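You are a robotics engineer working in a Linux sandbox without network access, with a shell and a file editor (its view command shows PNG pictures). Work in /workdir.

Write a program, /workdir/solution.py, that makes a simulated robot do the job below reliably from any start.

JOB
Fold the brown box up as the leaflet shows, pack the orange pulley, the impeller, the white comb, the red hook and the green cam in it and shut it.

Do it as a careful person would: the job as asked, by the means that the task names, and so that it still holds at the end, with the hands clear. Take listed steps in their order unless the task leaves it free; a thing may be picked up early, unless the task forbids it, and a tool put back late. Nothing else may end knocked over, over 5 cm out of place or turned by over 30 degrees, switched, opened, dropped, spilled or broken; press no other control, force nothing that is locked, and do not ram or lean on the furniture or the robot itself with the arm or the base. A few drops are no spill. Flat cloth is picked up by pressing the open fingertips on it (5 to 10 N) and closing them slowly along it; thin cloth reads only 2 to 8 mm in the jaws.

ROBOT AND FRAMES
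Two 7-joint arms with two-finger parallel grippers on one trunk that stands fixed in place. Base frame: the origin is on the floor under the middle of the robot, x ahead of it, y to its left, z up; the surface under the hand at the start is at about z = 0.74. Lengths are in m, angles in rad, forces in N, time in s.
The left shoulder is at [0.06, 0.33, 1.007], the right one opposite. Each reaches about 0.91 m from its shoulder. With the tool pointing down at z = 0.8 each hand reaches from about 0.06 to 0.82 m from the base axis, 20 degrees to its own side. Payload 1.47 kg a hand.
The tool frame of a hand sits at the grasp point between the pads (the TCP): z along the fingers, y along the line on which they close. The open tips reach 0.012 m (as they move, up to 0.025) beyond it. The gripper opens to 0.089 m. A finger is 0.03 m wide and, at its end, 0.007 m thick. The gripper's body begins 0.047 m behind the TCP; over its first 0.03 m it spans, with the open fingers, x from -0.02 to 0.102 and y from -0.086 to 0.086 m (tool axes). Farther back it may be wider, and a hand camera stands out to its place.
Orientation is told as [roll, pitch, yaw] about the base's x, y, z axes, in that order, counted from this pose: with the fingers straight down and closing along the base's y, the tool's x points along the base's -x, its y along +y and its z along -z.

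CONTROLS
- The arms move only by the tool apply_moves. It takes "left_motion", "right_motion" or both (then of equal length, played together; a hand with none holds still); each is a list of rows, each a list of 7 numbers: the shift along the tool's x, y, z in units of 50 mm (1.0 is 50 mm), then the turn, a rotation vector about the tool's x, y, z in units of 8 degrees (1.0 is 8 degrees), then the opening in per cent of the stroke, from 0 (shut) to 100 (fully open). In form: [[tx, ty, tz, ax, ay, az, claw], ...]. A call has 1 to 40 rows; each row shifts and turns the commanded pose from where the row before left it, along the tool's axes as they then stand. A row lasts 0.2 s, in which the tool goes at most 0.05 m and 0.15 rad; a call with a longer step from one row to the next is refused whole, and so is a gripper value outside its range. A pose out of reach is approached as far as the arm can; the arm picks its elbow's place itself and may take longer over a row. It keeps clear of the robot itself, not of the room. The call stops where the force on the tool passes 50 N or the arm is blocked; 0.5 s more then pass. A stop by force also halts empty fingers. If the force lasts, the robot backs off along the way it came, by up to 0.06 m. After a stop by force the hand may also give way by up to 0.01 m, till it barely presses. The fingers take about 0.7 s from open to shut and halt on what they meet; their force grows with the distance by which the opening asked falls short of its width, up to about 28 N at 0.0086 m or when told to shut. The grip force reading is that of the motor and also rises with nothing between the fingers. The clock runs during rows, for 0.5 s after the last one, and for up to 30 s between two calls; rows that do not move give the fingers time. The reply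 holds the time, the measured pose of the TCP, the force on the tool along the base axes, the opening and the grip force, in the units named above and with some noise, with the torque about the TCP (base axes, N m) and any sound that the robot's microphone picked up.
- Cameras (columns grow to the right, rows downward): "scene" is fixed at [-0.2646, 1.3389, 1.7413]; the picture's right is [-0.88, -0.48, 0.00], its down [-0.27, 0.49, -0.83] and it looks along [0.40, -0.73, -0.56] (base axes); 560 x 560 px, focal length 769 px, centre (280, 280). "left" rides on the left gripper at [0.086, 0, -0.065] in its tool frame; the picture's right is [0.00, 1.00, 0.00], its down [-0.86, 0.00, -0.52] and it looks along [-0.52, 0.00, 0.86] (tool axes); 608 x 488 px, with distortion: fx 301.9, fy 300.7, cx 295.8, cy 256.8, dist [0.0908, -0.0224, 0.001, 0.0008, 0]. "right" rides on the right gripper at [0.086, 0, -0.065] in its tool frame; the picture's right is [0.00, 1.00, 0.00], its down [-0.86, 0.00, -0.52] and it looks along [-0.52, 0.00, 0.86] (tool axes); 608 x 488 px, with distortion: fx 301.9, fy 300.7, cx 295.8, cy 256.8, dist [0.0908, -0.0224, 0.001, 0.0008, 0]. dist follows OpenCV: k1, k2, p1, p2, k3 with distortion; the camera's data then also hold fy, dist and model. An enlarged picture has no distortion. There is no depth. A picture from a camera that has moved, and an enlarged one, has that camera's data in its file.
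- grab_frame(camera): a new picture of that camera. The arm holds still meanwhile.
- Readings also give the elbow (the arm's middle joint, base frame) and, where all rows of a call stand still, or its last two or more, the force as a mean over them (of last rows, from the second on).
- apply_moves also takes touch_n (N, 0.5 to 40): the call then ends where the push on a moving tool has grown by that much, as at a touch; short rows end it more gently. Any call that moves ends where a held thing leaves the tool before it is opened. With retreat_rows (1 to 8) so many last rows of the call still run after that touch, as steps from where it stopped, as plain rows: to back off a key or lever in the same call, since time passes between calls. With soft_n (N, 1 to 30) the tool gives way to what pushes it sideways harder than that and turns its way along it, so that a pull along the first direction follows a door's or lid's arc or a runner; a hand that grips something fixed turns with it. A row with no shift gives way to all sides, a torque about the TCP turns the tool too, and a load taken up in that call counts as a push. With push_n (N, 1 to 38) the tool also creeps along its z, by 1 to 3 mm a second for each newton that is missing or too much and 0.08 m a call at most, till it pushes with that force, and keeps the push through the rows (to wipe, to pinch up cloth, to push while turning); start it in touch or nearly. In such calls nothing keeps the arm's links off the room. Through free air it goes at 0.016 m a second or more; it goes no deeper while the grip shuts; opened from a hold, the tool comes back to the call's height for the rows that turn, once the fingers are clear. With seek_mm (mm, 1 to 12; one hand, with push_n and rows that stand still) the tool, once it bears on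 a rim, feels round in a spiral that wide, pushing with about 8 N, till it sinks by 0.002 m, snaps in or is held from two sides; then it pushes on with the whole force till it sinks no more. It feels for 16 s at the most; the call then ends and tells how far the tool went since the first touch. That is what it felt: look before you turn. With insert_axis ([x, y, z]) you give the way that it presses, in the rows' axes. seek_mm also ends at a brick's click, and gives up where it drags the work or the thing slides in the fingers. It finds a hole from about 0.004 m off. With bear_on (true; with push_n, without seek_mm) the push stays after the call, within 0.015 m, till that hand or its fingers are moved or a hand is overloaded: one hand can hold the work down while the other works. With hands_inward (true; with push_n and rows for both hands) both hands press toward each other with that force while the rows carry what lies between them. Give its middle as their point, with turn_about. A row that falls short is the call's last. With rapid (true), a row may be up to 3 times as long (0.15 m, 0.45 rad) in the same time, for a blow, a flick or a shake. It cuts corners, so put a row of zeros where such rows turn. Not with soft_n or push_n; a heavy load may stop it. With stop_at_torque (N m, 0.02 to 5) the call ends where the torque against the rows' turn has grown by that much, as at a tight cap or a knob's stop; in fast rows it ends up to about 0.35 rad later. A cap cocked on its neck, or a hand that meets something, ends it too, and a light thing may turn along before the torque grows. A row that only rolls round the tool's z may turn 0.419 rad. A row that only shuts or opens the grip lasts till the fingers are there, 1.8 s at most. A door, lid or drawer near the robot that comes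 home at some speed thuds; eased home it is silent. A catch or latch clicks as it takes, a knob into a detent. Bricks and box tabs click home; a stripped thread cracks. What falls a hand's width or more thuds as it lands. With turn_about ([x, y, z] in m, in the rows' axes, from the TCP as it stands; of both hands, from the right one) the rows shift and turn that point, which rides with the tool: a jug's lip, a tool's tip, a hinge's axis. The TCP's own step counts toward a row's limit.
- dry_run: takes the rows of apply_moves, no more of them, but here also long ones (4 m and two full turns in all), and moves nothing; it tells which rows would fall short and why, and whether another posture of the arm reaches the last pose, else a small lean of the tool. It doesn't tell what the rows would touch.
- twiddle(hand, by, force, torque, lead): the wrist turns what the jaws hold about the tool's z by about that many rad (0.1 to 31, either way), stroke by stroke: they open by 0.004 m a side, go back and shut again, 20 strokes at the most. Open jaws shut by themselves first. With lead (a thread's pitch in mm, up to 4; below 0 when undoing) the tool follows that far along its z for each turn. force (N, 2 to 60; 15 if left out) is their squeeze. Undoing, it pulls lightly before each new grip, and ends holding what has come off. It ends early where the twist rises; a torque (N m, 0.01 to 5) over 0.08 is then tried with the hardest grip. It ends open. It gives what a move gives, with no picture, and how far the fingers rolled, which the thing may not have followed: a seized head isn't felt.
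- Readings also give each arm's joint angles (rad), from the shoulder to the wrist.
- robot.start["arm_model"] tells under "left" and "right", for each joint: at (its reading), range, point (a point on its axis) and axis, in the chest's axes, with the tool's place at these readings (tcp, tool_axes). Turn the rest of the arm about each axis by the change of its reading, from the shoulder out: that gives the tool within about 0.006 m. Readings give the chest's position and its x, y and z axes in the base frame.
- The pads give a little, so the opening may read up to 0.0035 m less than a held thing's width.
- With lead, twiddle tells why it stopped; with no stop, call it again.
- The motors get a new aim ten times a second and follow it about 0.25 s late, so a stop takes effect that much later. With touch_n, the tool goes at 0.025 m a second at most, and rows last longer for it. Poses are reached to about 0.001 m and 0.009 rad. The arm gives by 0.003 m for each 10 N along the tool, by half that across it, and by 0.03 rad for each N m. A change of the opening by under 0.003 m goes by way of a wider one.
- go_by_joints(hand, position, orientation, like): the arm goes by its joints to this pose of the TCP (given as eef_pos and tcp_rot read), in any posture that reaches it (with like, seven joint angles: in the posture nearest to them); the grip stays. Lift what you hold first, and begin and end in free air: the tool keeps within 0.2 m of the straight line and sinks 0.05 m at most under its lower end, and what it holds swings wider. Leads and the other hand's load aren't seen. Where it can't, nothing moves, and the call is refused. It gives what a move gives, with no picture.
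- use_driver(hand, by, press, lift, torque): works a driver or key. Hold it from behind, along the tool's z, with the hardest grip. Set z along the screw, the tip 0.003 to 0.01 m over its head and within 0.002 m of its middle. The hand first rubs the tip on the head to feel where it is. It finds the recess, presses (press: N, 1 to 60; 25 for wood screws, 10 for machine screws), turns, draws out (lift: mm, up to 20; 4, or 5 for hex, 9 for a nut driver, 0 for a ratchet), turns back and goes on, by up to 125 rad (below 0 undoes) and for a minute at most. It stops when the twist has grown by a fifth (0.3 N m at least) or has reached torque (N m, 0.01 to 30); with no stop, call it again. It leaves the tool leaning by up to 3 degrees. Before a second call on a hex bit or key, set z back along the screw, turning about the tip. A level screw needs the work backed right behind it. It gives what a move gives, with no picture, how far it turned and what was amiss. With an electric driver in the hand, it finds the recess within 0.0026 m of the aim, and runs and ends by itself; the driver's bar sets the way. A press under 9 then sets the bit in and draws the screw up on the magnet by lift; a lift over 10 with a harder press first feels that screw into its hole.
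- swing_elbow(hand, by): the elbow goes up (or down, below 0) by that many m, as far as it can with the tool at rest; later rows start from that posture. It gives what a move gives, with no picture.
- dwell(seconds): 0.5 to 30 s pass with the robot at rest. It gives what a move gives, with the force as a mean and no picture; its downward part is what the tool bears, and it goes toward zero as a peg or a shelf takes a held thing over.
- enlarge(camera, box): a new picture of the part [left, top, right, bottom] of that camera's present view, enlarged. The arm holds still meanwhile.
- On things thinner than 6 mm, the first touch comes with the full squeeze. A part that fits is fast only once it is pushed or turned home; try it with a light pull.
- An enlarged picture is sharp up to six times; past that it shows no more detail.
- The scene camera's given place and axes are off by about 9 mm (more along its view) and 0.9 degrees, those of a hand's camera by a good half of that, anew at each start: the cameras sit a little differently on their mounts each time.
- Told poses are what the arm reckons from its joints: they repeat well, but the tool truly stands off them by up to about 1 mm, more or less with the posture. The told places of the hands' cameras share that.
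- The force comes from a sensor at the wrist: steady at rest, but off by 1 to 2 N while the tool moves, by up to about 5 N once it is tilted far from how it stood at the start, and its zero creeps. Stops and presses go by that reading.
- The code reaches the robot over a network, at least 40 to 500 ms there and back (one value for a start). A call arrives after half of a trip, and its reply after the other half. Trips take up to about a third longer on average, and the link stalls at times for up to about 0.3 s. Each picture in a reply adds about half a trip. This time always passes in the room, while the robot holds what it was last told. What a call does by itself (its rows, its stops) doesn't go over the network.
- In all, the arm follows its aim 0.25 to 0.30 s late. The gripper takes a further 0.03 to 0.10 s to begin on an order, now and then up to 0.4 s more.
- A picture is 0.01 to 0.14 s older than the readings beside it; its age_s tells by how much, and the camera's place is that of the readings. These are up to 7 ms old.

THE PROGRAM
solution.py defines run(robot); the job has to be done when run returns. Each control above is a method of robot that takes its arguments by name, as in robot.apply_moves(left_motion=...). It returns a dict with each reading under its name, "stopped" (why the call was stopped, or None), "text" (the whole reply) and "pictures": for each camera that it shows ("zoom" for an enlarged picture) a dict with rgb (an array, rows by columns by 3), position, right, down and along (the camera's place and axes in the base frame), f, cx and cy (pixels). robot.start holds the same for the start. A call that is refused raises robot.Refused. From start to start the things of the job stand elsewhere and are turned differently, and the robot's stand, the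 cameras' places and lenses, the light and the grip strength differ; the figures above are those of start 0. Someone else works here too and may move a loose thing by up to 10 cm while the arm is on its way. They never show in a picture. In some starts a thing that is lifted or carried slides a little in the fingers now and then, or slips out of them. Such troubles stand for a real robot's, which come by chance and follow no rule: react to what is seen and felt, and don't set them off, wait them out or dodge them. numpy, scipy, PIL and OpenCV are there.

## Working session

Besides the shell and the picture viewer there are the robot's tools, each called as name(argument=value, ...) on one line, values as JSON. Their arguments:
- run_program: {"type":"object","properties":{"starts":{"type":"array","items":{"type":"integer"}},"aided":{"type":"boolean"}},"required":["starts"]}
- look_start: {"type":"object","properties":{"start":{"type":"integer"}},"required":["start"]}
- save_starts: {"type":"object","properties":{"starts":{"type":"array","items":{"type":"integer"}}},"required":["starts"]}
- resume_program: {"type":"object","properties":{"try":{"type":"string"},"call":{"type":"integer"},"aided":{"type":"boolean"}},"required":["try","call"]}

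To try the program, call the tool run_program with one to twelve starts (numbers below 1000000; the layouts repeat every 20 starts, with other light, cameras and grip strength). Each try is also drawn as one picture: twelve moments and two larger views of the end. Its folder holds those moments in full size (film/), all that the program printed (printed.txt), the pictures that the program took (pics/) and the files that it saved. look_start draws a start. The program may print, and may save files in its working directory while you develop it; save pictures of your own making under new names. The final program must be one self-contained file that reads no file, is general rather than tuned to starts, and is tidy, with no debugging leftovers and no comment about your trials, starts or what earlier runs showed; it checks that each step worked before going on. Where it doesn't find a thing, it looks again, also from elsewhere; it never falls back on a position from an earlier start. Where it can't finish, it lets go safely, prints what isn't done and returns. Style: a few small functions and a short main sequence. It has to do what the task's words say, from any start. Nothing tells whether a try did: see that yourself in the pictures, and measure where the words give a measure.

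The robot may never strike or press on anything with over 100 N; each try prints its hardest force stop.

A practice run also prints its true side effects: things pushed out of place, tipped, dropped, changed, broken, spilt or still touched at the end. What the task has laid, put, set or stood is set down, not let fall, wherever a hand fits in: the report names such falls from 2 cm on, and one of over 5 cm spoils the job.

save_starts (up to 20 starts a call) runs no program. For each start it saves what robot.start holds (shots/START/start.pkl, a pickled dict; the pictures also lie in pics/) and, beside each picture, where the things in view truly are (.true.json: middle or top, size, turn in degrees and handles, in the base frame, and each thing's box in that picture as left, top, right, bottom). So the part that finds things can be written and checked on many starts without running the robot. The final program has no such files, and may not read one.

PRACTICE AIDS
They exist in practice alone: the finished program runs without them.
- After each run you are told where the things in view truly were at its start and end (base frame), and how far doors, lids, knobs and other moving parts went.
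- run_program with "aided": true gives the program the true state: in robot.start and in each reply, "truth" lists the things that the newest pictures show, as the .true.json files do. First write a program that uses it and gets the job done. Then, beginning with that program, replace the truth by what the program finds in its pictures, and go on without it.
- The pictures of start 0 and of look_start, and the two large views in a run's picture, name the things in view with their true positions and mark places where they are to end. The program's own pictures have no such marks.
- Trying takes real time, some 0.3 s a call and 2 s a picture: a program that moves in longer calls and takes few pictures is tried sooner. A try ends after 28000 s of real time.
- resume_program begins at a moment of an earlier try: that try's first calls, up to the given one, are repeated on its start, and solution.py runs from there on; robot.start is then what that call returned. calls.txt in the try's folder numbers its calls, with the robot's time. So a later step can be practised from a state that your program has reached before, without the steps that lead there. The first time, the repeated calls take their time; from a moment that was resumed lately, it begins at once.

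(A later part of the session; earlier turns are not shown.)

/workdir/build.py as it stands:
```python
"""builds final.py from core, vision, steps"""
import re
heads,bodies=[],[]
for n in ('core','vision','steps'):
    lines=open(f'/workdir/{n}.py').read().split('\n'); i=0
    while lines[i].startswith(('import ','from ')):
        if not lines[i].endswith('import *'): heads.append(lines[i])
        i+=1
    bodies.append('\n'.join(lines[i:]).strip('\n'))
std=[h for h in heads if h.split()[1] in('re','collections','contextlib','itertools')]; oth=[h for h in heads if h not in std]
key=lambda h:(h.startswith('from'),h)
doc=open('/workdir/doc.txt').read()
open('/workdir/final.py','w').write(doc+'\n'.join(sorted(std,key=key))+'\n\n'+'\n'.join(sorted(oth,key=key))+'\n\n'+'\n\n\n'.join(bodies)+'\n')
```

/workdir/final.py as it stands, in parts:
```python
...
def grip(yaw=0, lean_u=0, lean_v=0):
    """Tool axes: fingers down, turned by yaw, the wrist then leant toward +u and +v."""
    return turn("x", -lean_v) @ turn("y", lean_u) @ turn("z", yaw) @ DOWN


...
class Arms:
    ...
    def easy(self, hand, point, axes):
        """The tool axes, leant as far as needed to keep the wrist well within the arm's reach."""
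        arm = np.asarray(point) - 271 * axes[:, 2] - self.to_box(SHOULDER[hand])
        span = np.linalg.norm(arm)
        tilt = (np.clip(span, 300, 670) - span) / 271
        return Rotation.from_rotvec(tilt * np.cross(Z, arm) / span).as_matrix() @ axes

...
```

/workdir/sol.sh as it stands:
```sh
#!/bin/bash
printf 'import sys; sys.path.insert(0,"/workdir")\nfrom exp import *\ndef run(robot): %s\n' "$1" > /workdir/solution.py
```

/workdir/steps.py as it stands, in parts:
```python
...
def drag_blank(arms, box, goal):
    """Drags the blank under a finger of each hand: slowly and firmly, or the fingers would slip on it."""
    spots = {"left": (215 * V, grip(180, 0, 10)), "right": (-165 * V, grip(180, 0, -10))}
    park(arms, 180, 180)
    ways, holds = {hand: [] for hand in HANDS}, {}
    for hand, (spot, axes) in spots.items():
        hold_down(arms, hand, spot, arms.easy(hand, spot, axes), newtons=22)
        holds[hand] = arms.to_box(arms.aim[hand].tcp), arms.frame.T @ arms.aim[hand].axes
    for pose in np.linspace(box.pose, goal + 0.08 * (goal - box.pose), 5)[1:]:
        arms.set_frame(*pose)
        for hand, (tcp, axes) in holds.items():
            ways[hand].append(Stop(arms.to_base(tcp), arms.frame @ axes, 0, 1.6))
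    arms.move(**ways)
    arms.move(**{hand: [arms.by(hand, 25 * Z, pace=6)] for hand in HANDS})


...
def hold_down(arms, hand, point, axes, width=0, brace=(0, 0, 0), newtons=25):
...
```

resume_program(try="116_start609", call=22)

```text
start 609: the program ran to its end; ended at 73 s after 3 calls; force stops 0; side effects: order box inner is still touched; order box lid is still touched; picture: runs/118_start609/film.png
truly, at the start (base frame, m): brown box middle [0.364, 0.045, 0.741], turned -5.0 degrees; orange pulley middle [0.537, -0.132, 0.748], turned 78.0 degrees; brown box inside top [0.364, 0.047, 0.743], turned -5.0 degrees; impeller middle [0.509, -0.207, 0.748], turned 32.0 degrees; white comb middle [0.393, -0.231, 0.748], turned -35.0 degrees; red hook middle [0.565, -0.004, 0.748], turned -126.0 degrees; green cam middle [0.554, 0.135, 0.748], turned -127.0 degrees; yellow plug middle [0.484, -0.276, 0.745], turned -90.0 degrees; yellow plug middle [0.484, -0.324, 0.745], turned -90.0 degrees; red plug middle [0.484, -0.391, 0.745], turned -90.0 degrees; red plug middle [0.484, -0.439, 0.745], turned -90.0 degrees; yellow lead middle [0.374, -0.3, 0.743]; brown box right back ear middle [0.486, 0.142, 0.741], turned to 0.0 degrees (shut 90.0, open 0.0); brown box back wall middle [0.374, 0.153, 0.741], turned to -0.0 degrees (shut 90.0, open 0.0); brown box right lid wing middle [0.486, 0.25, 0.741], turned to 0.0 degrees (shut 90.0, open 0.0); brown box lid middle [0.383, 0.256, 0.741], turned to 0.0 degrees (shut 90.0, open 0.0)
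truly, at the end (base frame, m): brown box middle [0.408, 0.178, 0.742], turned 0.0 degrees; orange pulley middle [0.537, -0.132, 0.748], turned 78.0 degrees; brown box inside top [0.408, 0.18, 0.743], turned 0.0 degrees; impeller middle [0.509, -0.207, 0.748], turned 32.0 degrees; white comb middle [0.393, -0.231, 0.748], turned -35.0 degrees; red hook middle [0.565, -0.004, 0.748], turned -126.0 degrees; green cam middle [0.561, 0.138, 0.748], turned -117.0 degrees; brown box inner wall middle [0.408, 0.01, 0.741], turned to 0.7 degrees (shut 90.0, open 0.0); brown box lid middle [0.409, 0.389, 0.741], turned to 0.0 degrees (shut 90.0, open 0.0); brown box wall top middle [0.408, 0.04, 0.741], turned to -0.6 degrees (shut 90.0, open 0.0); brown box front wall middle [0.408, 0.07, 0.741], turned to -0.0 degrees (shut 90.0, open 0.0); brown box lid flap middle [0.409, 0.487, 0.741], turned to 0.1 degrees (shut 90.0, open 0.0); brown box left lid wing middle [0.306, 0.393, 0.742], turned to 0.2 degrees (shut 90.0, open 0.0); brown box right lid wing middle [0.511, 0.392, 0.742], turned to 0.2 degrees (shut 90.0, open 0.0); brown box right front ear middle [0.521, 0.07, 0.742], turned to 0.0 degrees (shut 90.0, open 0.0); brown box back wall middle [0.408, 0.286, 0.741], turned to -0.0 degrees (shut 90.0, open 0.0)
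truly, parts that move: brown box right back ear turns from 90 (shut) to 0 (open) degrees: 0 at the start, 0 to 0 on the way, 0 at the end; brown box back wall turns from 90 (shut) to 0 (open) degrees: -0 at the start, -0 to -0 on the way, -0 at the end; brown box right lid wing turns from 90 (shut) to 0 (open) degrees: 0 at the start, 0 to 0.2 on the way, 0.2 at the end; brown box lid turns from 90 (shut) to 0 (open) degrees: 0 at the start, 0 to 0 on the way, 0 at the end; brown box inner wall turns from 90 (shut) to 0 (open) degrees: 0.1 at the start, 0.1 to 0.7 on the way, 0.7 at the end; brown box wall top turns from 90 (shut) to 0 (open) degrees: -0 at the start, -0.6 to -0 on the way, -0.6 at the end; brown box front wall turns from 90 (shut) to 0 (open) degrees: -0 at the start, -0 to -0 on the way, -0 at the end; brown box lid flap turns from 90 (shut) to 0 (open) degrees: 0.1 at the start, 0.1 to 0.1 on the way, 0.1 at the end
end 72.4 l(-3.0 215.8 2.9)(-1 -5 14) r(-0.3 -169.7 2.7)(-6 -13 29)
```

```bash
cd /workdir && cat $(ls -d runs/*_start609 | tail -1)/printed.txt | cut -c1-260; ./sol.sh "dragtest2(robot,lift=2.5)"
```

```text
end 72.4 l(-3.0 215.8 2.9)(-1 -5 14) r(-0.3 -169.7 2.7)(-6 -13 29) 
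```

resume_program(try="116_start609", call=22)

```text
start 609: the program ran to its end; ended at 74 s after 4 calls; force stops 0; side effects: order box inner is still touched; order box lid is still touched; picture: runs/119_start609/film.png
truly, at the start (base frame, m): brown box middle [0.364, 0.045, 0.741], turned -5.0 degrees; orange pulley middle [0.537, -0.132, 0.748], turned 78.0 degrees; brown box inside top [0.364, 0.047, 0.743], turned -5.0 degrees; impeller middle [0.509, -0.207, 0.748], turned 32.0 degrees; white comb middle [0.393, -0.231, 0.748], turned -35.0 degrees; red hook middle [0.565, -0.004, 0.748], turned -126.0 degrees; green cam middle [0.554, 0.135, 0.748], turned -127.0 degrees; yellow plug middle [0.484, -0.276, 0.745], turned -90.0 degrees; yellow plug middle [0.484, -0.324, 0.745], turned -90.0 degrees; red plug middle [0.484, -0.391, 0.745], turned -90.0 degrees; red plug middle [0.484, -0.439, 0.745], turned -90.0 degrees; yellow lead middle [0.374, -0.3, 0.743]; brown box right back ear middle [0.486, 0.142, 0.741], turned to 0.0 degrees (shut 90.0, open 0.0); brown box back wall middle [0.374, 0.153, 0.741], turned to -0.0 degrees (shut 90.0, open 0.0); brown box right lid wing middle [0.486, 0.25, 0.741], turned to 0.0 degrees (shut 90.0, open 0.0); brown box lid middle [0.383, 0.256, 0.741], turned to 0.0 degrees (shut 90.0, open 0.0)
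truly, at the end (base frame, m): brown box middle [0.407, 0.178, 0.742], turned 0.0 degrees; orange pulley middle [0.537, -0.132, 0.748], turned 78.0 degrees; brown box inside top [0.407, 0.18, 0.743], turned 0.0 degrees; impeller middle [0.509, -0.207, 0.748], turned 32.0 degrees; white comb middle [0.393, -0.231, 0.748], turned -35.0 degrees; red hook middle [0.565, -0.004, 0.748], turned -126.0 degrees; green cam middle [0.561, 0.138, 0.748], turned -118.0 degrees; brown box inner wall middle [0.407, 0.01, 0.741], turned to 0.5 degrees (shut 90.0, open 0.0); brown box lid middle [0.408, 0.389, 0.741], turned to 0.0 degrees (shut 90.0, open 0.0); brown box wall top middle [0.407, 0.04, 0.741], turned to -0.5 degrees (shut 90.0, open 0.0); brown box front wall middle [0.407, 0.07, 0.741], turned to -0.0 degrees (shut 90.0, open 0.0); brown box lid flap middle [0.408, 0.488, 0.741], turned to 0.1 degrees (shut 90.0, open 0.0); brown box left lid wing middle [0.305, 0.393, 0.742], turned to 0.2 degrees (shut 90.0, open 0.0); brown box right lid wing middle [0.51, 0.392, 0.742], turned to 0.2 degrees (shut 90.0, open 0.0); brown box right front ear middle [0.52, 0.07, 0.742], turned to 0.0 degrees (shut 90.0, open 0.0); brown box back wall middle [0.408, 0.286, 0.741], turned to -0.0 degrees (shut 90.0, open 0.0)
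truly, parts that move: brown box right back ear turns from 90 (shut) to 0 (open) degrees: 0 at the start, 0 to 0 on the way, 0 at the end; brown box back wall turns from 90 (shut) to 0 (open) degrees: -0 at the start, -0 to -0 on the way, -0 at the end; brown box right lid wing turns from 90 (shut) to 0 (open) degrees: 0 at the start, 0 to 0.2 on the way, 0.2 at the end; brown box lid turns from 90 (shut) to 0 (open) degrees: 0 at the start, 0 to 0 on the way, 0 at the end; brown box inner wall turns from 90 (shut) to 0 (open) degrees: 0.1 at the start, 0.1 to 0.5 on the way, 0.5 at the end; brown box wall top turns from 90 (shut) to 0 (open) degrees: -0 at the start, -0.5 to -0 on the way, -0.5 at the end; brown box front wall turns from 90 (shut) to 0 (open) degrees: -0 at the start, -0 to -0 on the way, -0 at the end; brown box lid flap turns from 90 (shut) to 0 (open) degrees: 0.1 at the start, 0.1 to 0.1 on the way, 0.1 at the end
lift 51.3 l(0.4 216.9 2.7)(-0 1 21) r(-1.0 -163.2 2.9)(1 1 16) 
end 73.6 l(-2.8 215.8 3.1)(-2 -4 15) r(-1.3 -169.2 2.7)(-4 -11 24)
```

```bash
cd /workdir && cp old/final_116.py solution.py; cat $(ls -d runs/*_start609 | tail -1)/printed.txt | cut -c1-260
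```

```text
lift 51.3 l(0.4 216.9 2.7)(-0 1 21) r(-1.0 -163.2 2.9)(1 1 16) 
end 73.6 l(-2.8 215.8 3.1)(-2 -4 15) r(-1.3 -169.2 2.7)(-4 -11 24) 
```

```bash
cd /workdir && python3 - <<'E'
s=open('steps.py').read()
s=s.replace('''spots = {"left": (215 * V, grip(180, 0, 10)), "right": (-165 * V, grip(180, 0, -10))}''','''spots = {"left": (215 * V, grip(180, 0, 10), 22), "right": (-165 * V, grip(180, 0, -10), 17)}''')
s=s.replace('''    for hand, (spot, axes) in spots.items():
        hold_down(arms, hand, spot, arms.easy(hand, spot, axes), newtons=22)''','''    for hand, (spot, axes, newtons) in spots.items():
        hold_down(arms, hand, spot, arms.easy(hand, spot, axes), newtons=newtons)''')
open('steps.py','w').write(s)
E
python3 build.py && cp final.py solution.py && cp final.py old/final_120.py && diff old/final_116.py solution.py; python3 -c "import solution"
```

```text
584c584
<     spots = {"left": (215 * V, grip(180, 0, 10)), "right": (-165 * V, grip(180, 0, -10))}
---
>     spots = {"left": (215 * V, grip(180, 0, 10), 22), "right": (-165 * V, grip(180, 0, -10), 17)}
587,588c587,588
<     for hand, (spot, axes) in spots.items():
<         hold_down(arms, hand, spot, arms.easy(hand, spot, axes), newtons=22)
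---
>     for hand, (spot, axes, newtons) in spots.items():
>         hold_down(arms, hand, spot, arms.easy(hand, spot, axes), newtons=newtons)
```

run_program(starts=[700,701,703,704,705,706,707,709,711,716,717,729])

```text
start 700: the program ran to its end; ended at 1008 s after 361 calls; force stops 0; side effects: none; picture: runs/120_start700/film.png
truly, at the start (base frame, m): brown box middle [0.451, 0.135, 0.741], turned 33.0 degrees; orange pulley middle [0.684, -0.104, 0.748], turned -110.0 degrees; brown box inside top [0.45, 0.136, 0.743], turned 33.0 degrees; impeller middle [0.348, -0.099, 0.748], turned -176.0 degrees; white comb middle [0.577, -0.171, 0.748], turned 38.0 degrees; red hook middle [0.481, -0.138, 0.748], turned -45.0 degrees; green cam middle [0.654, -0.028, 0.748], turned -107.0 degrees; yellow plug middle [0.534, -0.324, 0.745], turned -90.0 degrees; yellow plug middle [0.534, -0.276, 0.745], turned -90.0 degrees; red plug middle [0.534, -0.391, 0.745], turned -90.0 degrees; red plug middle [0.534, -0.439, 0.745], turned -90.0 degrees; yellow lead middle [0.424, -0.3, 0.743]; red lead middle [0.425, -0.415, 0.743]; brown box left side middle [0.356, 0.073, 0.741], turned to -0.0 degrees (shut 90.0, open 0.0); brown box left back ear middle [0.297, 0.163, 0.741], turned to 0.0 degrees (shut 90.0, open 0.0); brown box left front ear middle [0.416, -0.017, 0.741], turned to -0.0 degrees (shut 90.0, open 0.0)
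truly, at the end (base frame, m): brown box back wall middle [0.457, 0.134, 0.768], turned to 89.6 degrees (shut 90.0, open 0.0); brown box wall top middle [0.458, -0.026, 0.795], turned to 81.5 degrees (shut 90.0, open 0.0); brown box lid middle [0.458, 0.058, 0.791], turned to 92.9 degrees (shut 90.0, open 0.0); brown box front wall middle [0.458, -0.03, 0.768], turned to 89.5 degrees (shut 90.0, open 0.0); brown box inner wall middle [0.458, -0.022, 0.769], turned to 97.6 degrees (shut 90.0, open 0.0); brown box left lid wing middle [0.378, 0.055, 0.771], turned to 96.9 degrees (shut 90.0, open 0.0); brown box right lid wing middle [0.537, 0.056, 0.771], turned to 96.6 degrees (shut 90.0, open 0.0); brown box left side middle [0.371, 0.052, 0.768], turned to 89.5 degrees (shut 90.0, open 0.0); yellow plug middle [0.534, -0.276, 0.745], turned -90.0 degrees; brown box right side middle [0.544, 0.053, 0.768], turned to 89.5 degrees (shut 90.0, open 0.0); yellow lead middle [0.424, -0.3, 0.743]; yellow plug middle [0.534, -0.324, 0.745], turned -90.0 degrees; red plug middle [0.534, -0.391, 0.745], turned -90.0 degrees; red lead middle [0.425, -0.415, 0.743]; red plug middle [0.534, -0.439, 0.745], turned -90.0 degrees; box leaflet middle [0.855, 0.128, 0.873], turned -88.0 degrees
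truly, parts that move: brown box left side turns from 90 (shut) to 0 (open) degrees: -0 at the start, -0 to 145.7 on the way, 89.5 at the end; brown box left back ear turns from 90 (shut) to 0 (open) degrees: 0 at the start, -25.9 to 153.8 on the way, 89.6 at the end; brown box left front ear turns from 90 (shut) to 0 (open) degrees: -0 at the start, -25.9 to 156 on the way, 89.6 at the end; brown box back wall turns from 90 (shut) to 0 (open) degrees: -0 at the start, -1.2 to 90.9 on the way, 89.6 at the end; brown box front wall turns from 90 (shut) to 0 (open) degrees: -0 at the start, -0 to 91.1 on the way, 89.5 at the end; brown box wall top turns from 90 (shut) to 0 (open) degrees: -0 at the start, -0.4 to 97.4 on the way, 81.5 at the end; brown box right side turns from 90 (shut) to 0 (open) degrees: -0 at the start, -0 to 144.3 on the way, 89.5 at the end; brown box right back ear turns from 90 (shut) to 0 (open) degrees: 0 at the start, -22.1 to 148.7 on the way, 89.6 at the end
The box is folded, packed and shut.

start 701: the program ran to its end; ended at 845 s after 363 calls; force stops 0; side effects: none; picture: runs/120_start701/film.png
truly, at the start (base frame, m): brown box middle [0.345, 0.199, 0.741], turned 8.0 degrees; orange pulley middle [0.404, -0.043, 0.748], turned -136.0 degrees; brown box inside top [0.345, 0.201, 0.743], turned 8.0 degrees; impeller middle [0.588, -0.104, 0.748], turned -6.0 degrees; white comb middle [0.282, -0.175, 0.748], turned -176.0 degrees; red hook middle [0.35, -0.123, 0.748], turned 75.0 degrees; green cam middle [0.511, -0.055, 0.748], turned 49.0 degrees; yellow plug middle [0.434, -0.226, 0.745], turned -90.0 degrees; yellow plug middle [0.434, -0.274, 0.745], turned -90.0 degrees; yellow lead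 middle [0.324, -0.25, 0.743]; brown box right side middle [0.457, 0.215, 0.741], turned to -0.0 degrees (shut 90.0, open 0.0); red plug middle [0.434, -0.341, 0.745], turned -90.0 degrees; brown box right back ear middle [0.442, 0.322, 0.741], turned to 0.0 degrees (shut 90.0, open 0.0); brown box back wall middle [0.33, 0.306, 0.741], turned to -0.0 degrees (shut 90.0, open 0.0); brown box inner wall middle [0.369, 0.033, 0.741], turned to -0.0 degrees (shut 90.0, open 0.0); brown box right front ear middle [0.472, 0.109, 0.741], turned to -0.0 degrees (shut 90.0, open 0.0)
truly, at the end (base frame, m): brown box back wall middle [0.376, 0.201, 0.768], turned to 88.7 degrees (shut 90.0, open 0.0); brown box wall top middle [0.377, 0.04, 0.795], turned to 82.4 degrees (shut 90.0, open 0.0); brown box lid middle [0.377, 0.125, 0.791], turned to 93.8 degrees (shut 90.0, open 0.0); brown box front wall middle [0.377, 0.037, 0.768], turned to 89.5 degrees (shut 90.0, open 0.0); brown box inner wall middle [0.377, 0.044, 0.769], turned to 96.8 degrees (shut 90.0, open 0.0); brown box lid flap middle [0.377, 0.048, 0.766], turned to 86.2 degrees (shut 90.0, open 0.0); brown box left lid wing middle [0.297, 0.122, 0.771], turned to 96.5 degrees (shut 90.0, open 0.0); brown box right lid wing middle [0.457, 0.123, 0.771], turned to 93.8 degrees (shut 90.0, open 0.0); brown box left side middle [0.29, 0.118, 0.768], turned to 89.6 degrees (shut 90.0, open 0.0); brown box right side middle [0.463, 0.119, 0.768], turned to 89.6 degrees (shut 90.0, open 0.0); yellow plug middle [0.434, -0.226, 0.745], turned -90.0 degrees; yellow lead middle [0.324, -0.25, 0.743]; yellow plug middle [0.434, -0.274, 0.745], turned -90.0 degrees; red plug middle [0.434, -0.341, 0.745], turned -90.0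 degrees; red lead middle [0.325, -0.365, 0.743]; box leaflet middle [0.746, 0.146, 0.873], turned -96.0 degrees
truly, parts that move: brown box right side turns from 90 (shut) to 0 (open) degrees: -0 at the start, -0 to 145.2 on the way, 89.6 at the end; brown box right back ear turns from 90 (shut) to 0 (open) degrees: 0 at the start, -24.6 to 153 on the way, 89.5 at the end; brown box back wall turns from 90 (shut) to 0 (open) degrees: -0 at the start, -1 to 91.1 on the way, 88.7 at the end; brown box inner wall turns from 90 (shut) to 0 (open) degrees: -0 at the start, -0 to 108 on the way, 96.8 at the end; brown box right front ear turns from 90 (shut) to 0 (open) degrees: -0 at the start, -24.6 to 152.4 on the way, 89.6 at the end; brown box front wall turns from 90 (shut) to 0 (open) degrees: -0 at the start, -0 to 91.2 on the way, 89.5 at the end; brown box wall top turns from 90 (shut) to 0 (open) degrees: -0 at the start, -0.2 to 97.6 on the way, 82.4 at the end; brown box right lid wing turns from 90 (shut) to 0 (open) degrees: 0 at the start, 0 to 162.6 on the way, 93.8 at the end
The box is folded, packed and shut.

start 703: the program ran to its end; ended at 837 s after 377 calls; force stops 0; side effects: none; picture: runs/120_start703/film.png
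truly, at the start (base frame, m): brown box middle [0.453, 0.187, 0.741], turned -35.0 degrees; orange pulley middle [0.31, -0.036, 0.748], turned 169.0 degrees; brown box inside top [0.454, 0.189, 0.743], turned -35.0 degrees; impeller middle [0.592, -0.048, 0.748], turned -154.0 degrees; white comb middle [0.404, -0.088, 0.748], turned -32.0 degrees; red hook middle [0.522, -0.156, 0.748], turned -174.0 degrees; green cam middle [0.616, 0.067, 0.748], turned 45.0 degrees; brown box back wall middle [0.514, 0.276, 0.741], turned to -0.0 degrees (shut 90.0, open 0.0); brown box left side middle [0.36, 0.251, 0.741], turned to -0.0 degrees (shut 90.0, open 0.0); brown box left back ear middle [0.421, 0.34, 0.741], turned to 0.0 degrees (shut 90.0, open 0.0); yellow plug middle [0.484, -0.226, 0.745], turned -90.0 degrees; yellow lead middle [0.374, -0.25, 0.743]; brown box front wall middle [0.391, 0.098, 0.741], turned to -0.0 degrees (shut 90.0, open 0.0); brown box right side middle [0.546, 0.123, 0.741], turned to -0.0 degrees (shut 90.0, open 0.0); yellow plug middle [0.484, -0.274, 0.745], turned -90.0 degrees; brown box right back ear middle [0.607, 0.212, 0.741], turned to 0.0 degrees (shut 90.0, open 0.0)
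truly, at the end (base frame, m): brown box middle [0.407, 0.084, 0.741], turned 0.0 degrees; brown box back wall middle [0.407, 0.166, 0.768], turned to 89.5 degrees (shut 90.0, open 0.0); brown box wall top middle [0.408, 0.006, 0.795], turned to 81.8 degrees (shut 90.0, open 0.0); brown box lid middle [0.407, 0.09, 0.791], turned to 93.0 degrees (shut 90.0, open 0.0); brown box front wall middle [0.408, 0.003, 0.768], turned to 89.5 degrees (shut 90.0, open 0.0); brown box inner wall middle [0.408, 0.01, 0.769], turned to 97.3 degrees (shut 90.0, open 0.0); yellow plug middle [0.484, -0.226, 0.745], turned -90.0 degrees; brown box left lid wing middle [0.327, 0.087, 0.771], turned to 95.3 degrees (shut 90.0, open 0.0); brown box right lid wing middle [0.488, 0.088, 0.771], turned to 95.1 degrees (shut 90.0, open 0.0); yellow lead middle [0.374, -0.25, 0.743]; brown box left side middle [0.321, 0.084, 0.768], turned to 89.5 degrees (shut 90.0, open 0.0); brown box right side middle [0.494, 0.085, 0.768], turned to 89.5 degrees (shut 90.0, open 0.0); yellow plug middle [0.484, -0.274, 0.745], turned -90.0 degrees; red plug middle [0.484, -0.341, 0.745], turned -90.0 degrees; red lead middle [0.375, -0.365, 0.743]; red plug middle [0.484, -0.389, 0.745], turned -90.0 degrees
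truly, parts that move: brown box back wall turns from 90 (shut) to 0 (open) degrees: -0 at the start, -0.8 to 90.8 on the way, 89.5 at the end; brown box left side turns from 90 (shut) to 0 (open) degrees: -0 at the start, -0 to 144.5 on the way, 89.5 at the end; brown box left back ear turns from 90 (shut) to 0 (open) degrees: 0 at the start, -22.7 to 154.4 on the way, 89.6 at the end; brown box front wall turns from 90 (shut) to 0 (open) degrees: -0 at the start, -0 to 91.9 on the way, 89.5 at the end; brown box right side turns from 90 (shut) to 0 (open) degrees: -0 at the start, -0 to 145.2 on the way, 89.5 at the end; brown box right back ear turns from 90 (shut) to 0 (open) degrees: 0 at the start, -24.6 to 152.9 on the way, 89.6 at the end; brown box left front ear turns from 90 (shut) to 0 (open) degrees: -0 at the start, -22.7 to 154.2 on the way, 89.6 at the end; brown box lid turns from 90 (shut) to 0 (open) degrees: 0 at the start, -0.2 to 93 on the way, 93 at the end
The box is folded, packed and shut.

start 704: the program ran to its end; ended at 783 s after 362 calls; force stops 0; side effects: none; picture: runs/120_start704/film.png
truly, at the start (base frame, m): brown box middle [0.388, 0.153, 0.741], turned -24.0 degrees; orange pulley middle [0.287, -0.236, 0.748], turned 78.0 degrees; brown box inside top [0.389, 0.155, 0.743], turned -24.0 degrees; impeller middle [0.541, -0.004, 0.748], turned -26.0 degrees; white comb middle [0.275, -0.16, 0.748], turned -78.0 degrees; red hook middle [0.582, 0.122, 0.748], turned 131.0 degrees; green cam middle [0.356, -0.126, 0.748], turned 105.0 degrees; brown box right side middle [0.491, 0.107, 0.741], turned to -0.0 degrees (shut 90.0, open 0.0); brown box back wall middle [0.432, 0.252, 0.741],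 turned to -0.0 degrees (shut 90.0, open 0.0); brown box right back ear middle [0.535, 0.206, 0.741], turned to 0.0 degrees (shut 90.0, open 0.0); brown box front wall middle [0.344, 0.054, 0.741], turned to -0.0 degrees (shut 90.0, open 0.0); brown box right front ear middle [0.448, 0.009, 0.741], turned to -0.0 degrees (shut 90.0, open 0.0); brown box wall top middle [0.332, 0.027, 0.741], turned to -0.0 degrees (shut 90.0, open 0.0); brown box left side middle [0.285, 0.199, 0.741], turned to -0.0 degrees (shut 90.0, open 0.0); brown box inner wall middle [0.32, 0.0, 0.741], turned to -0.0 degrees (shut 90.0, open 0.0); brown box left back ear middle [0.328, 0.297, 0.741], turned to 0.0 degrees (shut 90.0, open 0.0)
truly, at the end (base frame, m): brown box back wall middle [0.377, 0.138, 0.768], turned to 89.9 degrees (shut 90.0, open 0.0); brown box wall top middle [0.377, -0.022, 0.795], turned to 82.1 degrees (shut 90.0, open 0.0); brown box lid middle [0.377, 0.061, 0.791], turned to 92.6 degrees (shut 90.0, open 0.0); brown box front wall middle [0.377, -0.025, 0.768], turned to 89.5 degrees (shut 90.0, open 0.0); brown box inner wall middle [0.377, -0.018, 0.769], turned to 97.1 degrees (shut 90.0, open 0.0); brown box left lid wing middle [0.297, 0.059, 0.771], turned to 96.0 degrees (shut 90.0, open 0.0); brown box right lid wing middle [0.457, 0.059, 0.771], turned to 95.0 degrees (shut 90.0, open 0.0); yellow plug middle [0.434, -0.276, 0.745], turned -90.0 degrees; brown box left side middle [0.29, 0.056, 0.768], turned to 89.5 degrees (shut 90.0, open 0.0); brown box right side middle [0.463, 0.056, 0.768], turned to 89.5 degrees (shut 90.0, open 0.0); yellow lead middle [0.324, -0.3, 0.743]; yellow plug middle [0.434, -0.324, 0.745], turned -90.0 degrees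; red plug middle [0.434, -0.391, 0.745], turned -90.0 degrees; red lead middle [0.325, -0.415, 0.743]; red plug middle [0.434, -0.439, 0.745], turned -90.0 degrees; box leaflet middle [0.745, 0.069, 0.873], turned -88.0 degrees
truly, parts that move: brown box right side turns from 90 (shut) to 0 (open) degrees: -0 at the start, -0 to 146.1 on the way, 89.5 at the end; brown box back wall turns from 90 (shut) to 0 (open) degrees: -0 at the start, -0.9 to 91 on the way, 89.9 at the end; brown box right back ear turns from 90 (shut) to 0 (open) degrees: 0 at the start, -27 to 154.3 on the way, 89.6 at the end; brown box front wall turns from 90 (shut) to 0 (open) degrees: -0 at the start, -0 to 91.1 on the way, 89.5 at the end; brown box right front ear turns from 90 (shut) to 0 (open) degrees: -0 at the start, -27 to 150.7 on the way, 89.6 at the end; brown box wall top turns from 90 (shut) to 0 (open) degrees: -0 at the start, -0.3 to 97 on the way, 82.1 at the end; brown box left side turns from 90 (shut) to 0 (open) degrees: -0 at the start, -0 to 145.9 on the way, 89.5 at the end; brown box inner wall turns from 90 (shut) to 0 (open) degrees: -0 at the start, -0 to 109.6 on the way, 97.1 at the end
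The box is folded, packed and shut.

start 705: the program ran to its end; ended at 886 s after 395 calls; force stops 0; side effects: none; picture: runs/120_start705/film.png
truly, at the start (base frame, m): brown box middle [0.384, 0.047, 0.741], turned 15.0 degrees; orange pulley middle [0.296, -0.266, 0.748], turned 58.0 degrees; brown box inside top [0.383, 0.049, 0.743], turned 15.0 degrees; impeller middle [0.511, -0.22, 0.748], turned -35.0 degrees; white comb middle [0.424, -0.206, 0.748], turned -9.0 degrees; red hook middle [0.627, -0.237, 0.748], turned 1.0 degrees; green cam middle [0.597, -0.087, 0.748], turned 41.0 degrees; brown box right side middle [0.493, 0.076, 0.741], turned to -0.0 degrees (shut 90.0, open 0.0); brown box right back ear middle [0.465, 0.18, 0.741], turned to 0.0 degrees (shut 90.0, open 0.0); brown box back wall middle [0.356, 0.152, 0.741], turned to -0.0 degrees (shut 90.0, open 0.0); brown box right front ear middle [0.521, -0.027, 0.741], turned to -0.0 degrees (shut 90.0, open 0.0); brown box front wall middle [0.412, -0.057, 0.741], turned to -0.0 degrees (shut 90.0, open 0.0); brown box wall top middle [0.419, -0.086, 0.741], turned to -0.0 degrees (shut 90.0, open 0.0); brown box right lid wing middle [0.428, 0.281, 0.741], turned to 0.0 degrees (shut 90.0, open 0.0); brown box left side middle [0.275, 0.018, 0.741], turned to -0.0 degrees (shut 90.0, open 0.0); brown box lid middle [0.329, 0.251, 0.741], turned to -0.0 degrees (shut 90.0, open 0.0)
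truly, at the end (base frame, m): brown box back wall middle [0.407, 0.141, 0.768], turned to 89.2 degrees (shut 90.0, open 0.0); brown box wall top middle [0.408, -0.019, 0.795], turned to 81.5 degrees (shut 90.0, open 0.0); brown box lid middle [0.408, 0.065, 0.791], turned to 93.1 degrees (shut 90.0, open 0.0); brown box front wall middle [0.408, -0.023, 0.768], turned to 89.5 degrees (shut 90.0, open 0.0); brown box inner wall middle [0.408, -0.016, 0.769], turned to 97.7 degrees (shut 90.0, open 0.0); brown box left lid wing middle [0.328, 0.062, 0.771], turned to 96.1 degrees (shut 90.0, open 0.0); brown box left side middle [0.321, 0.058, 0.768], turned to 89.5 degrees (shut 90.0, open 0.0); brown box right side middle [0.494, 0.06, 0.768], turned to 89.5 degrees (shut 90.0, open 0.0); yellow plug middle [0.484, -0.326, 0.745], turned -90.0 degrees; yellow lead middle [0.374, -0.35, 0.743]; yellow plug middle [0.484, -0.374, 0.745], turned -90.0 degrees; red plug middle [0.484, -0.441, 0.745], turned -90.0 degrees; red lead middle [0.375, -0.465, 0.743]; box leaflet middle [0.8, 0.006, 0.873], turned -82.0 degrees
truly, parts that move: brown box right side turns from 90 (shut) to 0 (open) degrees: -0 at the start, -0 to 144.1 on the way, 89.5 at the end; brown box right back ear turns from 90 (shut) to 0 (open) degrees: 0 at the start, -21.5 to 153.9 on the way, 89.6 at the end; brown box back wall turns from 90 (shut) to 0 (open) degrees: -0 at the start, -1.2 to 90.7 on the way, 89.2 at the end; brown box right front ear turns from 90 (shut) to 0 (open) degrees: -0 at the start, -21.5 to 152.2 on the way, 89.6 at the end; brown box front wall turns from 90 (shut) to 0 (open) degrees: -0 at the start, -0 to 91.3 on the way, 89.5 at the end; brown box wall top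 turns from 90 (shut) to 0 (open) degrees: -0 at the start, -0.2 to 97.9 on the way, 81.5 at the end; brown box right lid wing turns from 90 (shut) to 0 (open) degrees: 0 at the start, 0 to 164.5 on the way, 95.5 at the end; brown box left side turns from 90 (shut) to 0 (open) degrees: -0 at the start, -0 to 145.1 on the way, 89.5 at the end
Snag: the orange pulley isn't gripped
The box is folded, packed and shut.

start 706: the program ran to its end; ended at 1019 s after 391 calls; force stops 0; side effects: none; picture: runs/120_start706/film.png
truly, at the start (base frame, m): brown box middle [0.407, 0.04, 0.741], turned -26.0 degrees; orange pulley middle [0.479, -0.297, 0.748], turned 14.0 degrees; brown box inside top [0.407, 0.042, 0.743], turned -26.0 degrees; impeller middle [0.311, -0.192, 0.748], turned -62.0 degrees; white comb middle [0.61, -0.05, 0.748], turned 143.0 degrees; red hook middle [0.624, -0.285, 0.748], turned 103.0 degrees; green cam middle [0.591, -0.126, 0.748], turned 2.0 degrees; brown box right side middle [0.508, -0.009, 0.741], turned to -0.0 degrees (shut 90.0, open 0.0); brown box back wall middle [0.454, 0.137, 0.741], turned to -0.0 degrees (shut 90.0, open 0.0); brown box right back ear middle [0.555, 0.088, 0.741], turned to 0.0 degrees (shut 90.0, open 0.0); brown box front wall middle [0.359, -0.057, 0.741], turned to -0.0 degrees (shut 90.0, open 0.0); brown box right front ear middle [0.461, -0.106, 0.741], turned to -0.0 degrees (shut 90.0, open 0.0); brown box left side middle [0.305, 0.089, 0.741], turned to -0.0 degrees (shut 90.0, open 0.0); brown box wall top middle [0.346, -0.084, 0.741], turned to -0.0 degrees (shut 90.0, open 0.0); brown box left back ear middle [0.352, 0.186, 0.741], turned to 0.0 degrees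 (shut 90.0, open 0.0); brown box lid middle [0.499, 0.23, 0.741], turned to 0.0 degrees (shut 90.0, open 0.0)
truly, at the end (base frame, m): brown box back wall middle [0.405, 0.134, 0.768], turned to 90.0 degrees (shut 90.0, open 0.0); brown box wall top middle [0.408, -0.026, 0.795], turned to 82.8 degrees (shut 90.0, open 0.0); brown box lid middle [0.406, 0.057, 0.791], turned to 92.4 degrees (shut 90.0, open 0.0); brown box front wall middle [0.408, -0.029, 0.768], turned to 89.5 degrees (shut 90.0, open 0.0); brown box inner wall middle [0.408, -0.022, 0.769], turned to 96.3 degrees (shut 90.0, open 0.0); brown box left lid wing middle [0.327, 0.054, 0.771], turned to 96.5 degrees (shut 90.0, open 0.0); brown box right lid wing middle [0.486, 0.056, 0.771], turned to 95.5 degrees (shut 90.0, open 0.0); brown box left side middle [0.32, 0.051, 0.768], turned to 89.5 degrees (shut 90.0, open 0.0); brown box right side middle [0.493, 0.054, 0.768], turned to 89.5 degrees (shut 90.0, open 0.0); yellow lead middle [0.374, -0.4, 0.743]; box leaflet middle [0.781, -0.029, 0.873], turned -90.0 degrees; red lead middle [0.375, -0.515, 0.743]
truly, parts that move: brown box right side turns from 90 (shut) to 0 (open) degrees: -0 at the start, -0 to 144.9 on the way, 89.5 at the end; brown box back wall turns from 90 (shut) to 0 (open) degrees: -0 at the start, -1.5 to 91.1 on the way, 90 at the end; brown box right back ear turns from 90 (shut) to 0 (open) degrees: 0 at the start, -23.7 to 152.5 on the way, 89.6 at the end; brown box front wall turns from 90 (shut) to 0 (open) degrees: -0 at the start, -0 to 90.9 on the way, 89.5 at the end; brown box right front ear turns from 90 (shut) to 0 (open) degrees: -0 at the start, -23.7 to 151.6 on the way, 89.6 at the end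; brown box left side turns from 90 (shut) to 0 (open) degrees: -0 at the start, -0 to 146 on the way, 89.5 at the end; brown box wall top turns from 90 (shut) to 0 (open) degrees: -0 at the start, -0.3 to 97.1 on the way, 82.8 at the end; brown box left back ear turns from 90 (shut) to 0 (open) degrees: 0 at the start, -26.8 to 154.8 on the way, 89.6 at the end
Snag: the orange pulley isn't gripped
The box is folded, packed and shut.

start 707: the program ran to its end; ended at 1005 s after 398 calls; force stops 0; side effects: none; picture: runs/120_start707/film.png
truly, at the start (base frame, m): brown box middle [0.488, 0.058, 0.741], turned -26.0 degrees; orange pulley middle [0.452, -0.194, 0.748], turned -76.0 degrees; brown box inside top [0.489, 0.059, 0.743], turned -26.0 degrees; impeller middle [0.594, -0.224, 0.748], turned -89.0 degrees; white comb middle [0.693, -0.187, 0.748], turned 117.0 degrees; red hook middle [0.614, -0.134, 0.748], turned 87.0 degrees; green cam middle [0.673, -0.047, 0.748], turned 143.0 degrees; brown box left side middle [0.387, 0.108, 0.741], turned to -0.0 degrees (shut 90.0, open 0.0); brown box front wall middle [0.441, -0.039, 0.741], turned to -0.0 degrees (shut 90.0, open 0.0); brown box back wall middle [0.536, 0.155, 0.741], turned to -0.0 degrees (shut 90.0, open 0.0); brown box left front ear middle [0.339, 0.011, 0.741], turned to -0.0 degrees (shut 90.0, open 0.0); brown box wall top middle [0.427, -0.066, 0.741], turned to -0.0 degrees (shut 90.0, open 0.0); brown box right side middle [0.59, 0.008, 0.741], turned to -0.0 degrees (shut 90.0, open 0.0); brown box left back ear middle [0.434, 0.204, 0.741], turned to 0.0 degrees (shut 90.0, open 0.0); yellow plug middle [0.534, -0.326, 0.745], turned -90.0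 degrees; yellow plug middle [0.534, -0.374, 0.745], turned -90.0 degrees
truly, at the end (base frame, m): brown box middle [0.455, 0.053, 0.741], turned -1.0 degrees; brown box back wall middle [0.456, 0.135, 0.768], turned to 88.3 degrees (shut 90.0, open 0.0); brown box wall top middle [0.454, -0.026, 0.795], turned to 82.0 degrees (shut 90.0, open 0.0); brown box lid middle [0.455, 0.059, 0.791], turned to 94.2 degrees (shut 90.0, open 0.0); brown box front wall middle [0.454, -0.029, 0.768], turned to 89.5 degrees (shut 90.0, open 0.0); brown box inner wall middle [0.454, -0.022, 0.769], turned to 97.1 degrees (shut 90.0, open 0.0); brown box left lid wing middle [0.375, 0.058, 0.771], turned to 95.2 degrees (shut 90.0, open 0.0); brown box right lid wing middle [0.535, 0.056, 0.771], turned to 95.6 degrees (shut 90.0, open 0.0); brown box left side middle [0.368, 0.054, 0.768], turned to 89.6 degrees (shut 90.0, open 0.0); brown box right side middle [0.542, 0.052, 0.768], turned to 89.6 degrees (shut 90.0, open 0.0); yellow plug middle [0.534, -0.326, 0.745], turned -90.0 degrees; yellow lead middle [0.424, -0.35, 0.743]; yellow plug middle [0.534, -0.374, 0.745], turned -90.0 degrees; red plug middle [0.534, -0.441, 0.745], turned -90.0 degrees; red lead middle [0.425, -0.465, 0.743]; box leaflet middle [0.852, 0.081, 0.873], turned -87.0 degrees
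truly, parts that move: brown box left side turns from 90 (shut) to 0 (open) degrees: -0 at the start, -0 to 146 on the way, 89.6 at the end; brown box front wall turns from 90 (shut) to 0 (open) degrees: -0 at the start, -0 to 91.6 on the way, 89.5 at the end; brown box back wall turns from 90 (shut) to 0 (open) degrees: -0 at the start, -1.2 to 91.1 on the way, 88.3 at the end; brown box left front ear turns from 90 (shut) to 0 (open) degrees: -0 at the start, -26.9 to 153.7 on the way, 89.6 at the end; brown box wall top turns from 90 (shut) to 0 (open) degrees: -0 at the start, -0.2 to 97.5 on the way, 82 at the end; brown box right side turns from 90 (shut) to 0 (open) degrees: -0 at the start, -0 to 145.8 on the way, 89.6 at the end; brown box left back ear turns from 90 (shut) to 0 (open) degrees: 0 at the start, -26.8 to 152.2 on the way, 89.5 at the end; brown box inner wall turns from 90 (shut) to 0 (open) degrees: -0 at the start, -0 to 108 on the way, 97.1 at the end
The box is folded, packed and shut.

start 709: the program ran to its end; ended at 844 s after 386 calls; force stops 0; side effects: none; picture: runs/120_start709/film.png
truly, at the start (base frame, m): brown box middle [0.364, 0.045, 0.741], turned -5.0 degrees; orange pulley middle [0.537, -0.132, 0.748], turned 78.0 degrees; brown box inside top [0.364, 0.047, 0.743], turned -5.0 degrees; impeller middle [0.509, -0.207, 0.748], turned 32.0 degrees; white comb middle [0.393, -0.231, 0.748], turned -35.0 degrees; red hook middle [0.565, -0.004, 0.748], turned -126.0 degrees; green cam middle [0.554, 0.135, 0.748], turned -127.0 degrees; brown box right back ear middle [0.486, 0.142, 0.741], turned to 0.0 degrees (shut 90.0, open 0.0); brown box back wall middle [0.374, 0.153, 0.741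], turned to -0.0 degrees (shut 90.0, open 0.0); brown box right side middle [0.477, 0.035, 0.741], turned to -0.0 degrees (shut 90.0, open 0.0); brown box right lid wing middle [0.486, 0.25, 0.741], turned to 0.0 degrees (shut 90.0, open 0.0); brown box lid middle [0.383, 0.256, 0.741], turned to 0.0 degrees (shut 90.0, open 0.0); brown box left back ear middle [0.261, 0.162, 0.741], turned to 0.0 degrees (shut 90.0, open 0.0); yellow lead middle [0.374, -0.3, 0.743]; brown box right front ear middle [0.467, -0.072, 0.741], turned to -0.0 degrees (shut 90.0, open 0.0); yellow plug middle [0.484, -0.276, 0.745], turned -90.0 degrees
truly, at the end (base frame, m): brown box wall top middle [0.409, -0.023, 0.795], turned to 82.1 degrees (shut 90.0, open 0.0); brown box back wall middle [0.408, 0.137, 0.768], turned to 88.7 degrees (shut 90.0, open 0.0); brown box lid middle [0.408, 0.061, 0.791], turned to 93.8 degrees (shut 90.0, open 0.0); brown box front wall middle [0.409, -0.027, 0.768], turned to 89.5 degrees (shut 90.0, open 0.0); brown box inner wall middle [0.409, -0.019, 0.769], turned to 97.1 degrees (shut 90.0, open 0.0); brown box left lid wing middle [0.328, 0.059, 0.771], turned to 96.1 degrees (shut 90.0, open 0.0); brown box right lid wing middle [0.489, 0.059, 0.771], turned to 94.5 degrees (shut 90.0, open 0.0); brown box left side middle [0.321, 0.055, 0.768], turned to 89.6 degrees (shut 90.0, open 0.0); yellow plug middle [0.484, -0.276, 0.745], turned -90.0 degrees; brown box right side middle [0.495, 0.056, 0.768], turned to 89.6 degrees (shut 90.0, open 0.0); yellow lead middle [0.374, -0.3, 0.743]; yellow plug middle [0.484, -0.324, 0.745], turned -90.0 degrees; red plug middle [0.484, -0.391, 0.745], turned -90.0 degrees; red lead middle [0.375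, -0.415, 0.743]; red plug middle [0.484, -0.439, 0.745], turned -90.0 degrees; box leaflet middle [0.781, 0.197, 0.873], turned -89.0 degrees
truly, parts that move: brown box right back ear turns from 90 (shut) to 0 (open) degrees: 0 at the start, -24.8 to 153.5 on the way, 89.5 at the end; brown box back wall turns from 90 (shut) to 0 (open) degrees: -0 at the start, -0.9 to 91.2 on the way, 88.7 at the end; brown box right side turns from 90 (shut) to 0 (open) degrees: -0 at the start, -0 to 145.3 on the way, 89.6 at the end; brown box right lid wing turns from 90 (shut) to 0 (open) degrees: 0 at the start, 0 to 163.7 on the way, 94.5 at the end; brown box lid turns from 90 (shut) to 0 (open) degrees: 0 at the start, -0.2 to 93.8 on the way, 93.8 at the end; brown box left back ear turns from 90 (shut) to 0 (open) degrees: 0 at the start, -25.4 to 155 on the way, 89.5 at the end; brown box right front ear turns from 90 (shut) to 0 (open) degrees: -0 at the start, -24.8 to 150.8 on the way, 89.6 at the end; brown box inner wall turns from 90 (shut) to 0 (open) degrees: -0 at the start, -0 to 108.6 on the way, 97.1 at the end
Snag: the orange pulley isn't gripped
The box is folded, packed and shut.

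start 711: the program ran to its end; ended at 800 s after 364 calls; force stops 0; side effects: none; picture: runs/120_start711/film.png
truly, at the start (base frame, m): brown box middle [0.378, 0.123, 0.741], turned 18.0 degrees; orange pulley middle [0.272, -0.216, 0.748], turned 7.0 degrees; brown box inside top [0.377, 0.125, 0.743], turned 18.0 degrees; impeller middle [0.281, -0.107, 0.748], turned 86.0 degrees; white comb middle [0.341, -0.178, 0.748], turned 94.0 degrees; red hook middle [0.46, -0.224, 0.748], turned 79.0 degrees; green cam middle [0.47, -0.122, 0.748], turned 6.0 degrees; brown box right front ear middle [0.518, 0.055, 0.741], turned to -0.0 degrees (shut 90.0, open 0.0); brown box right side middle [0.486, 0.158, 0.741], turned to -0.0 degrees (shut 90.0, open 0.0); brown box front wall middle [0.411, 0.02, 0.741], turned to -0.0 degrees (shut 90.0, open 0.0); brown box wall top middle [0.42, -0.008, 0.741], turned to -0.0 degrees (shut 90.0, open 0.0); brown box inner wall middle [0.429, -0.036, 0.741], turned to -0.0 degrees (shut 90.0, open 0.0); brown box right back ear middle [0.453, 0.26, 0.741], turned to 0.0 degrees (shut 90.0, open 0.0); brown box back wall middle [0.345, 0.226, 0.741], turned to -0.0 degrees (shut 90.0, open 0.0); brown box left front ear middle [0.303, -0.014, 0.741], turned to -0.0 degrees (shut 90.0, open 0.0); brown box left side middle [0.27, 0.089, 0.741], turned to -0.0 degrees (shut 90.0, open 0.0)
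truly, at the end (base frame, m): brown box back wall middle [0.378, 0.138, 0.768], turned to 89.9 degrees (shut 90.0, open 0.0); brown box wall top middle [0.378, -0.023, 0.795], turned to 81.9 degrees (shut 90.0, open 0.0); brown box lid middle [0.378, 0.061, 0.791], turned to 92.5 degrees (shut 90.0, open 0.0); brown box front wall middle [0.378, -0.026, 0.768], turned to 89.5 degrees (shut 90.0, open 0.0); brown box inner wall middle [0.378, -0.019, 0.769], turned to 97.3 degrees (shut 90.0, open 0.0); brown box left lid wing middle [0.298, 0.058, 0.771], turned to 94.9 degrees (shut 90.0, open 0.0); brown box right lid wing middle [0.458, 0.059, 0.771], turned to 95.0 degrees (shut 90.0, open 0.0); yellow plug middle [0.434, -0.276, 0.745], turned -90.0 degrees; brown box left side middle [0.291, 0.056, 0.768], turned to 89.5 degrees (shut 90.0, open 0.0); brown box right side middle [0.465, 0.056, 0.768], turned to 89.5 degrees (shut 90.0, open 0.0); yellow lead middle [0.324, -0.3, 0.743]; yellow plug middle [0.434, -0.324, 0.745], turned -90.0 degrees; red plug middle [0.434, -0.391, 0.745], turned -90.0 degrees; red lead middle [0.325, -0.415, 0.743]; red plug middle [0.434, -0.439, 0.745], turned -90.0 degrees; box leaflet middle [0.727, 0.046, 0.873], turned -97.0 degrees
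truly, parts that move: brown box right front ear turns from 90 (shut) to 0 (open) degrees: -0 at the start, -24.1 to 150.5 on the way, 89.6 at the end; brown box right side turns from 90 (shut) to 0 (open) degrees: -0 at the start, -0 to 145.1 on the way, 89.5 at the end; brown box front wall turns from 90 (shut) to 0 (open) degrees: -0 at the start, -0 to 91.1 on the way, 89.5 at the end; brown box wall top turns from 90 (shut) to 0 (open) degrees: -0 at the start, -0.3 to 97.7 on the way, 81.9 at the end; brown box inner wall turns from 90 (shut) to 0 (open) degrees: -0 at the start, -0 to 110.7 on the way, 97.3 at the end; brown box right back ear turns from 90 (shut) to 0 (open) degrees: 0 at the start, -24.1 to 153.1 on the way, 89.6 at the end; brown box back wall turns from 90 (shut) to 0 (open) degrees: -0 at the start, -1.1 to 91.1 on the way, 89.9 at the end; brown box left front ear turns from 90 (shut) to 0 (open) degrees: -0 at the start, -26 to 154.6 on the way, 89.6 at the end
The box is folded, packed and shut.

start 716: the program ran to its end; ended at 904 s after 362 calls; force stops 0; side effects: none; picture: runs/120_start716/film.png
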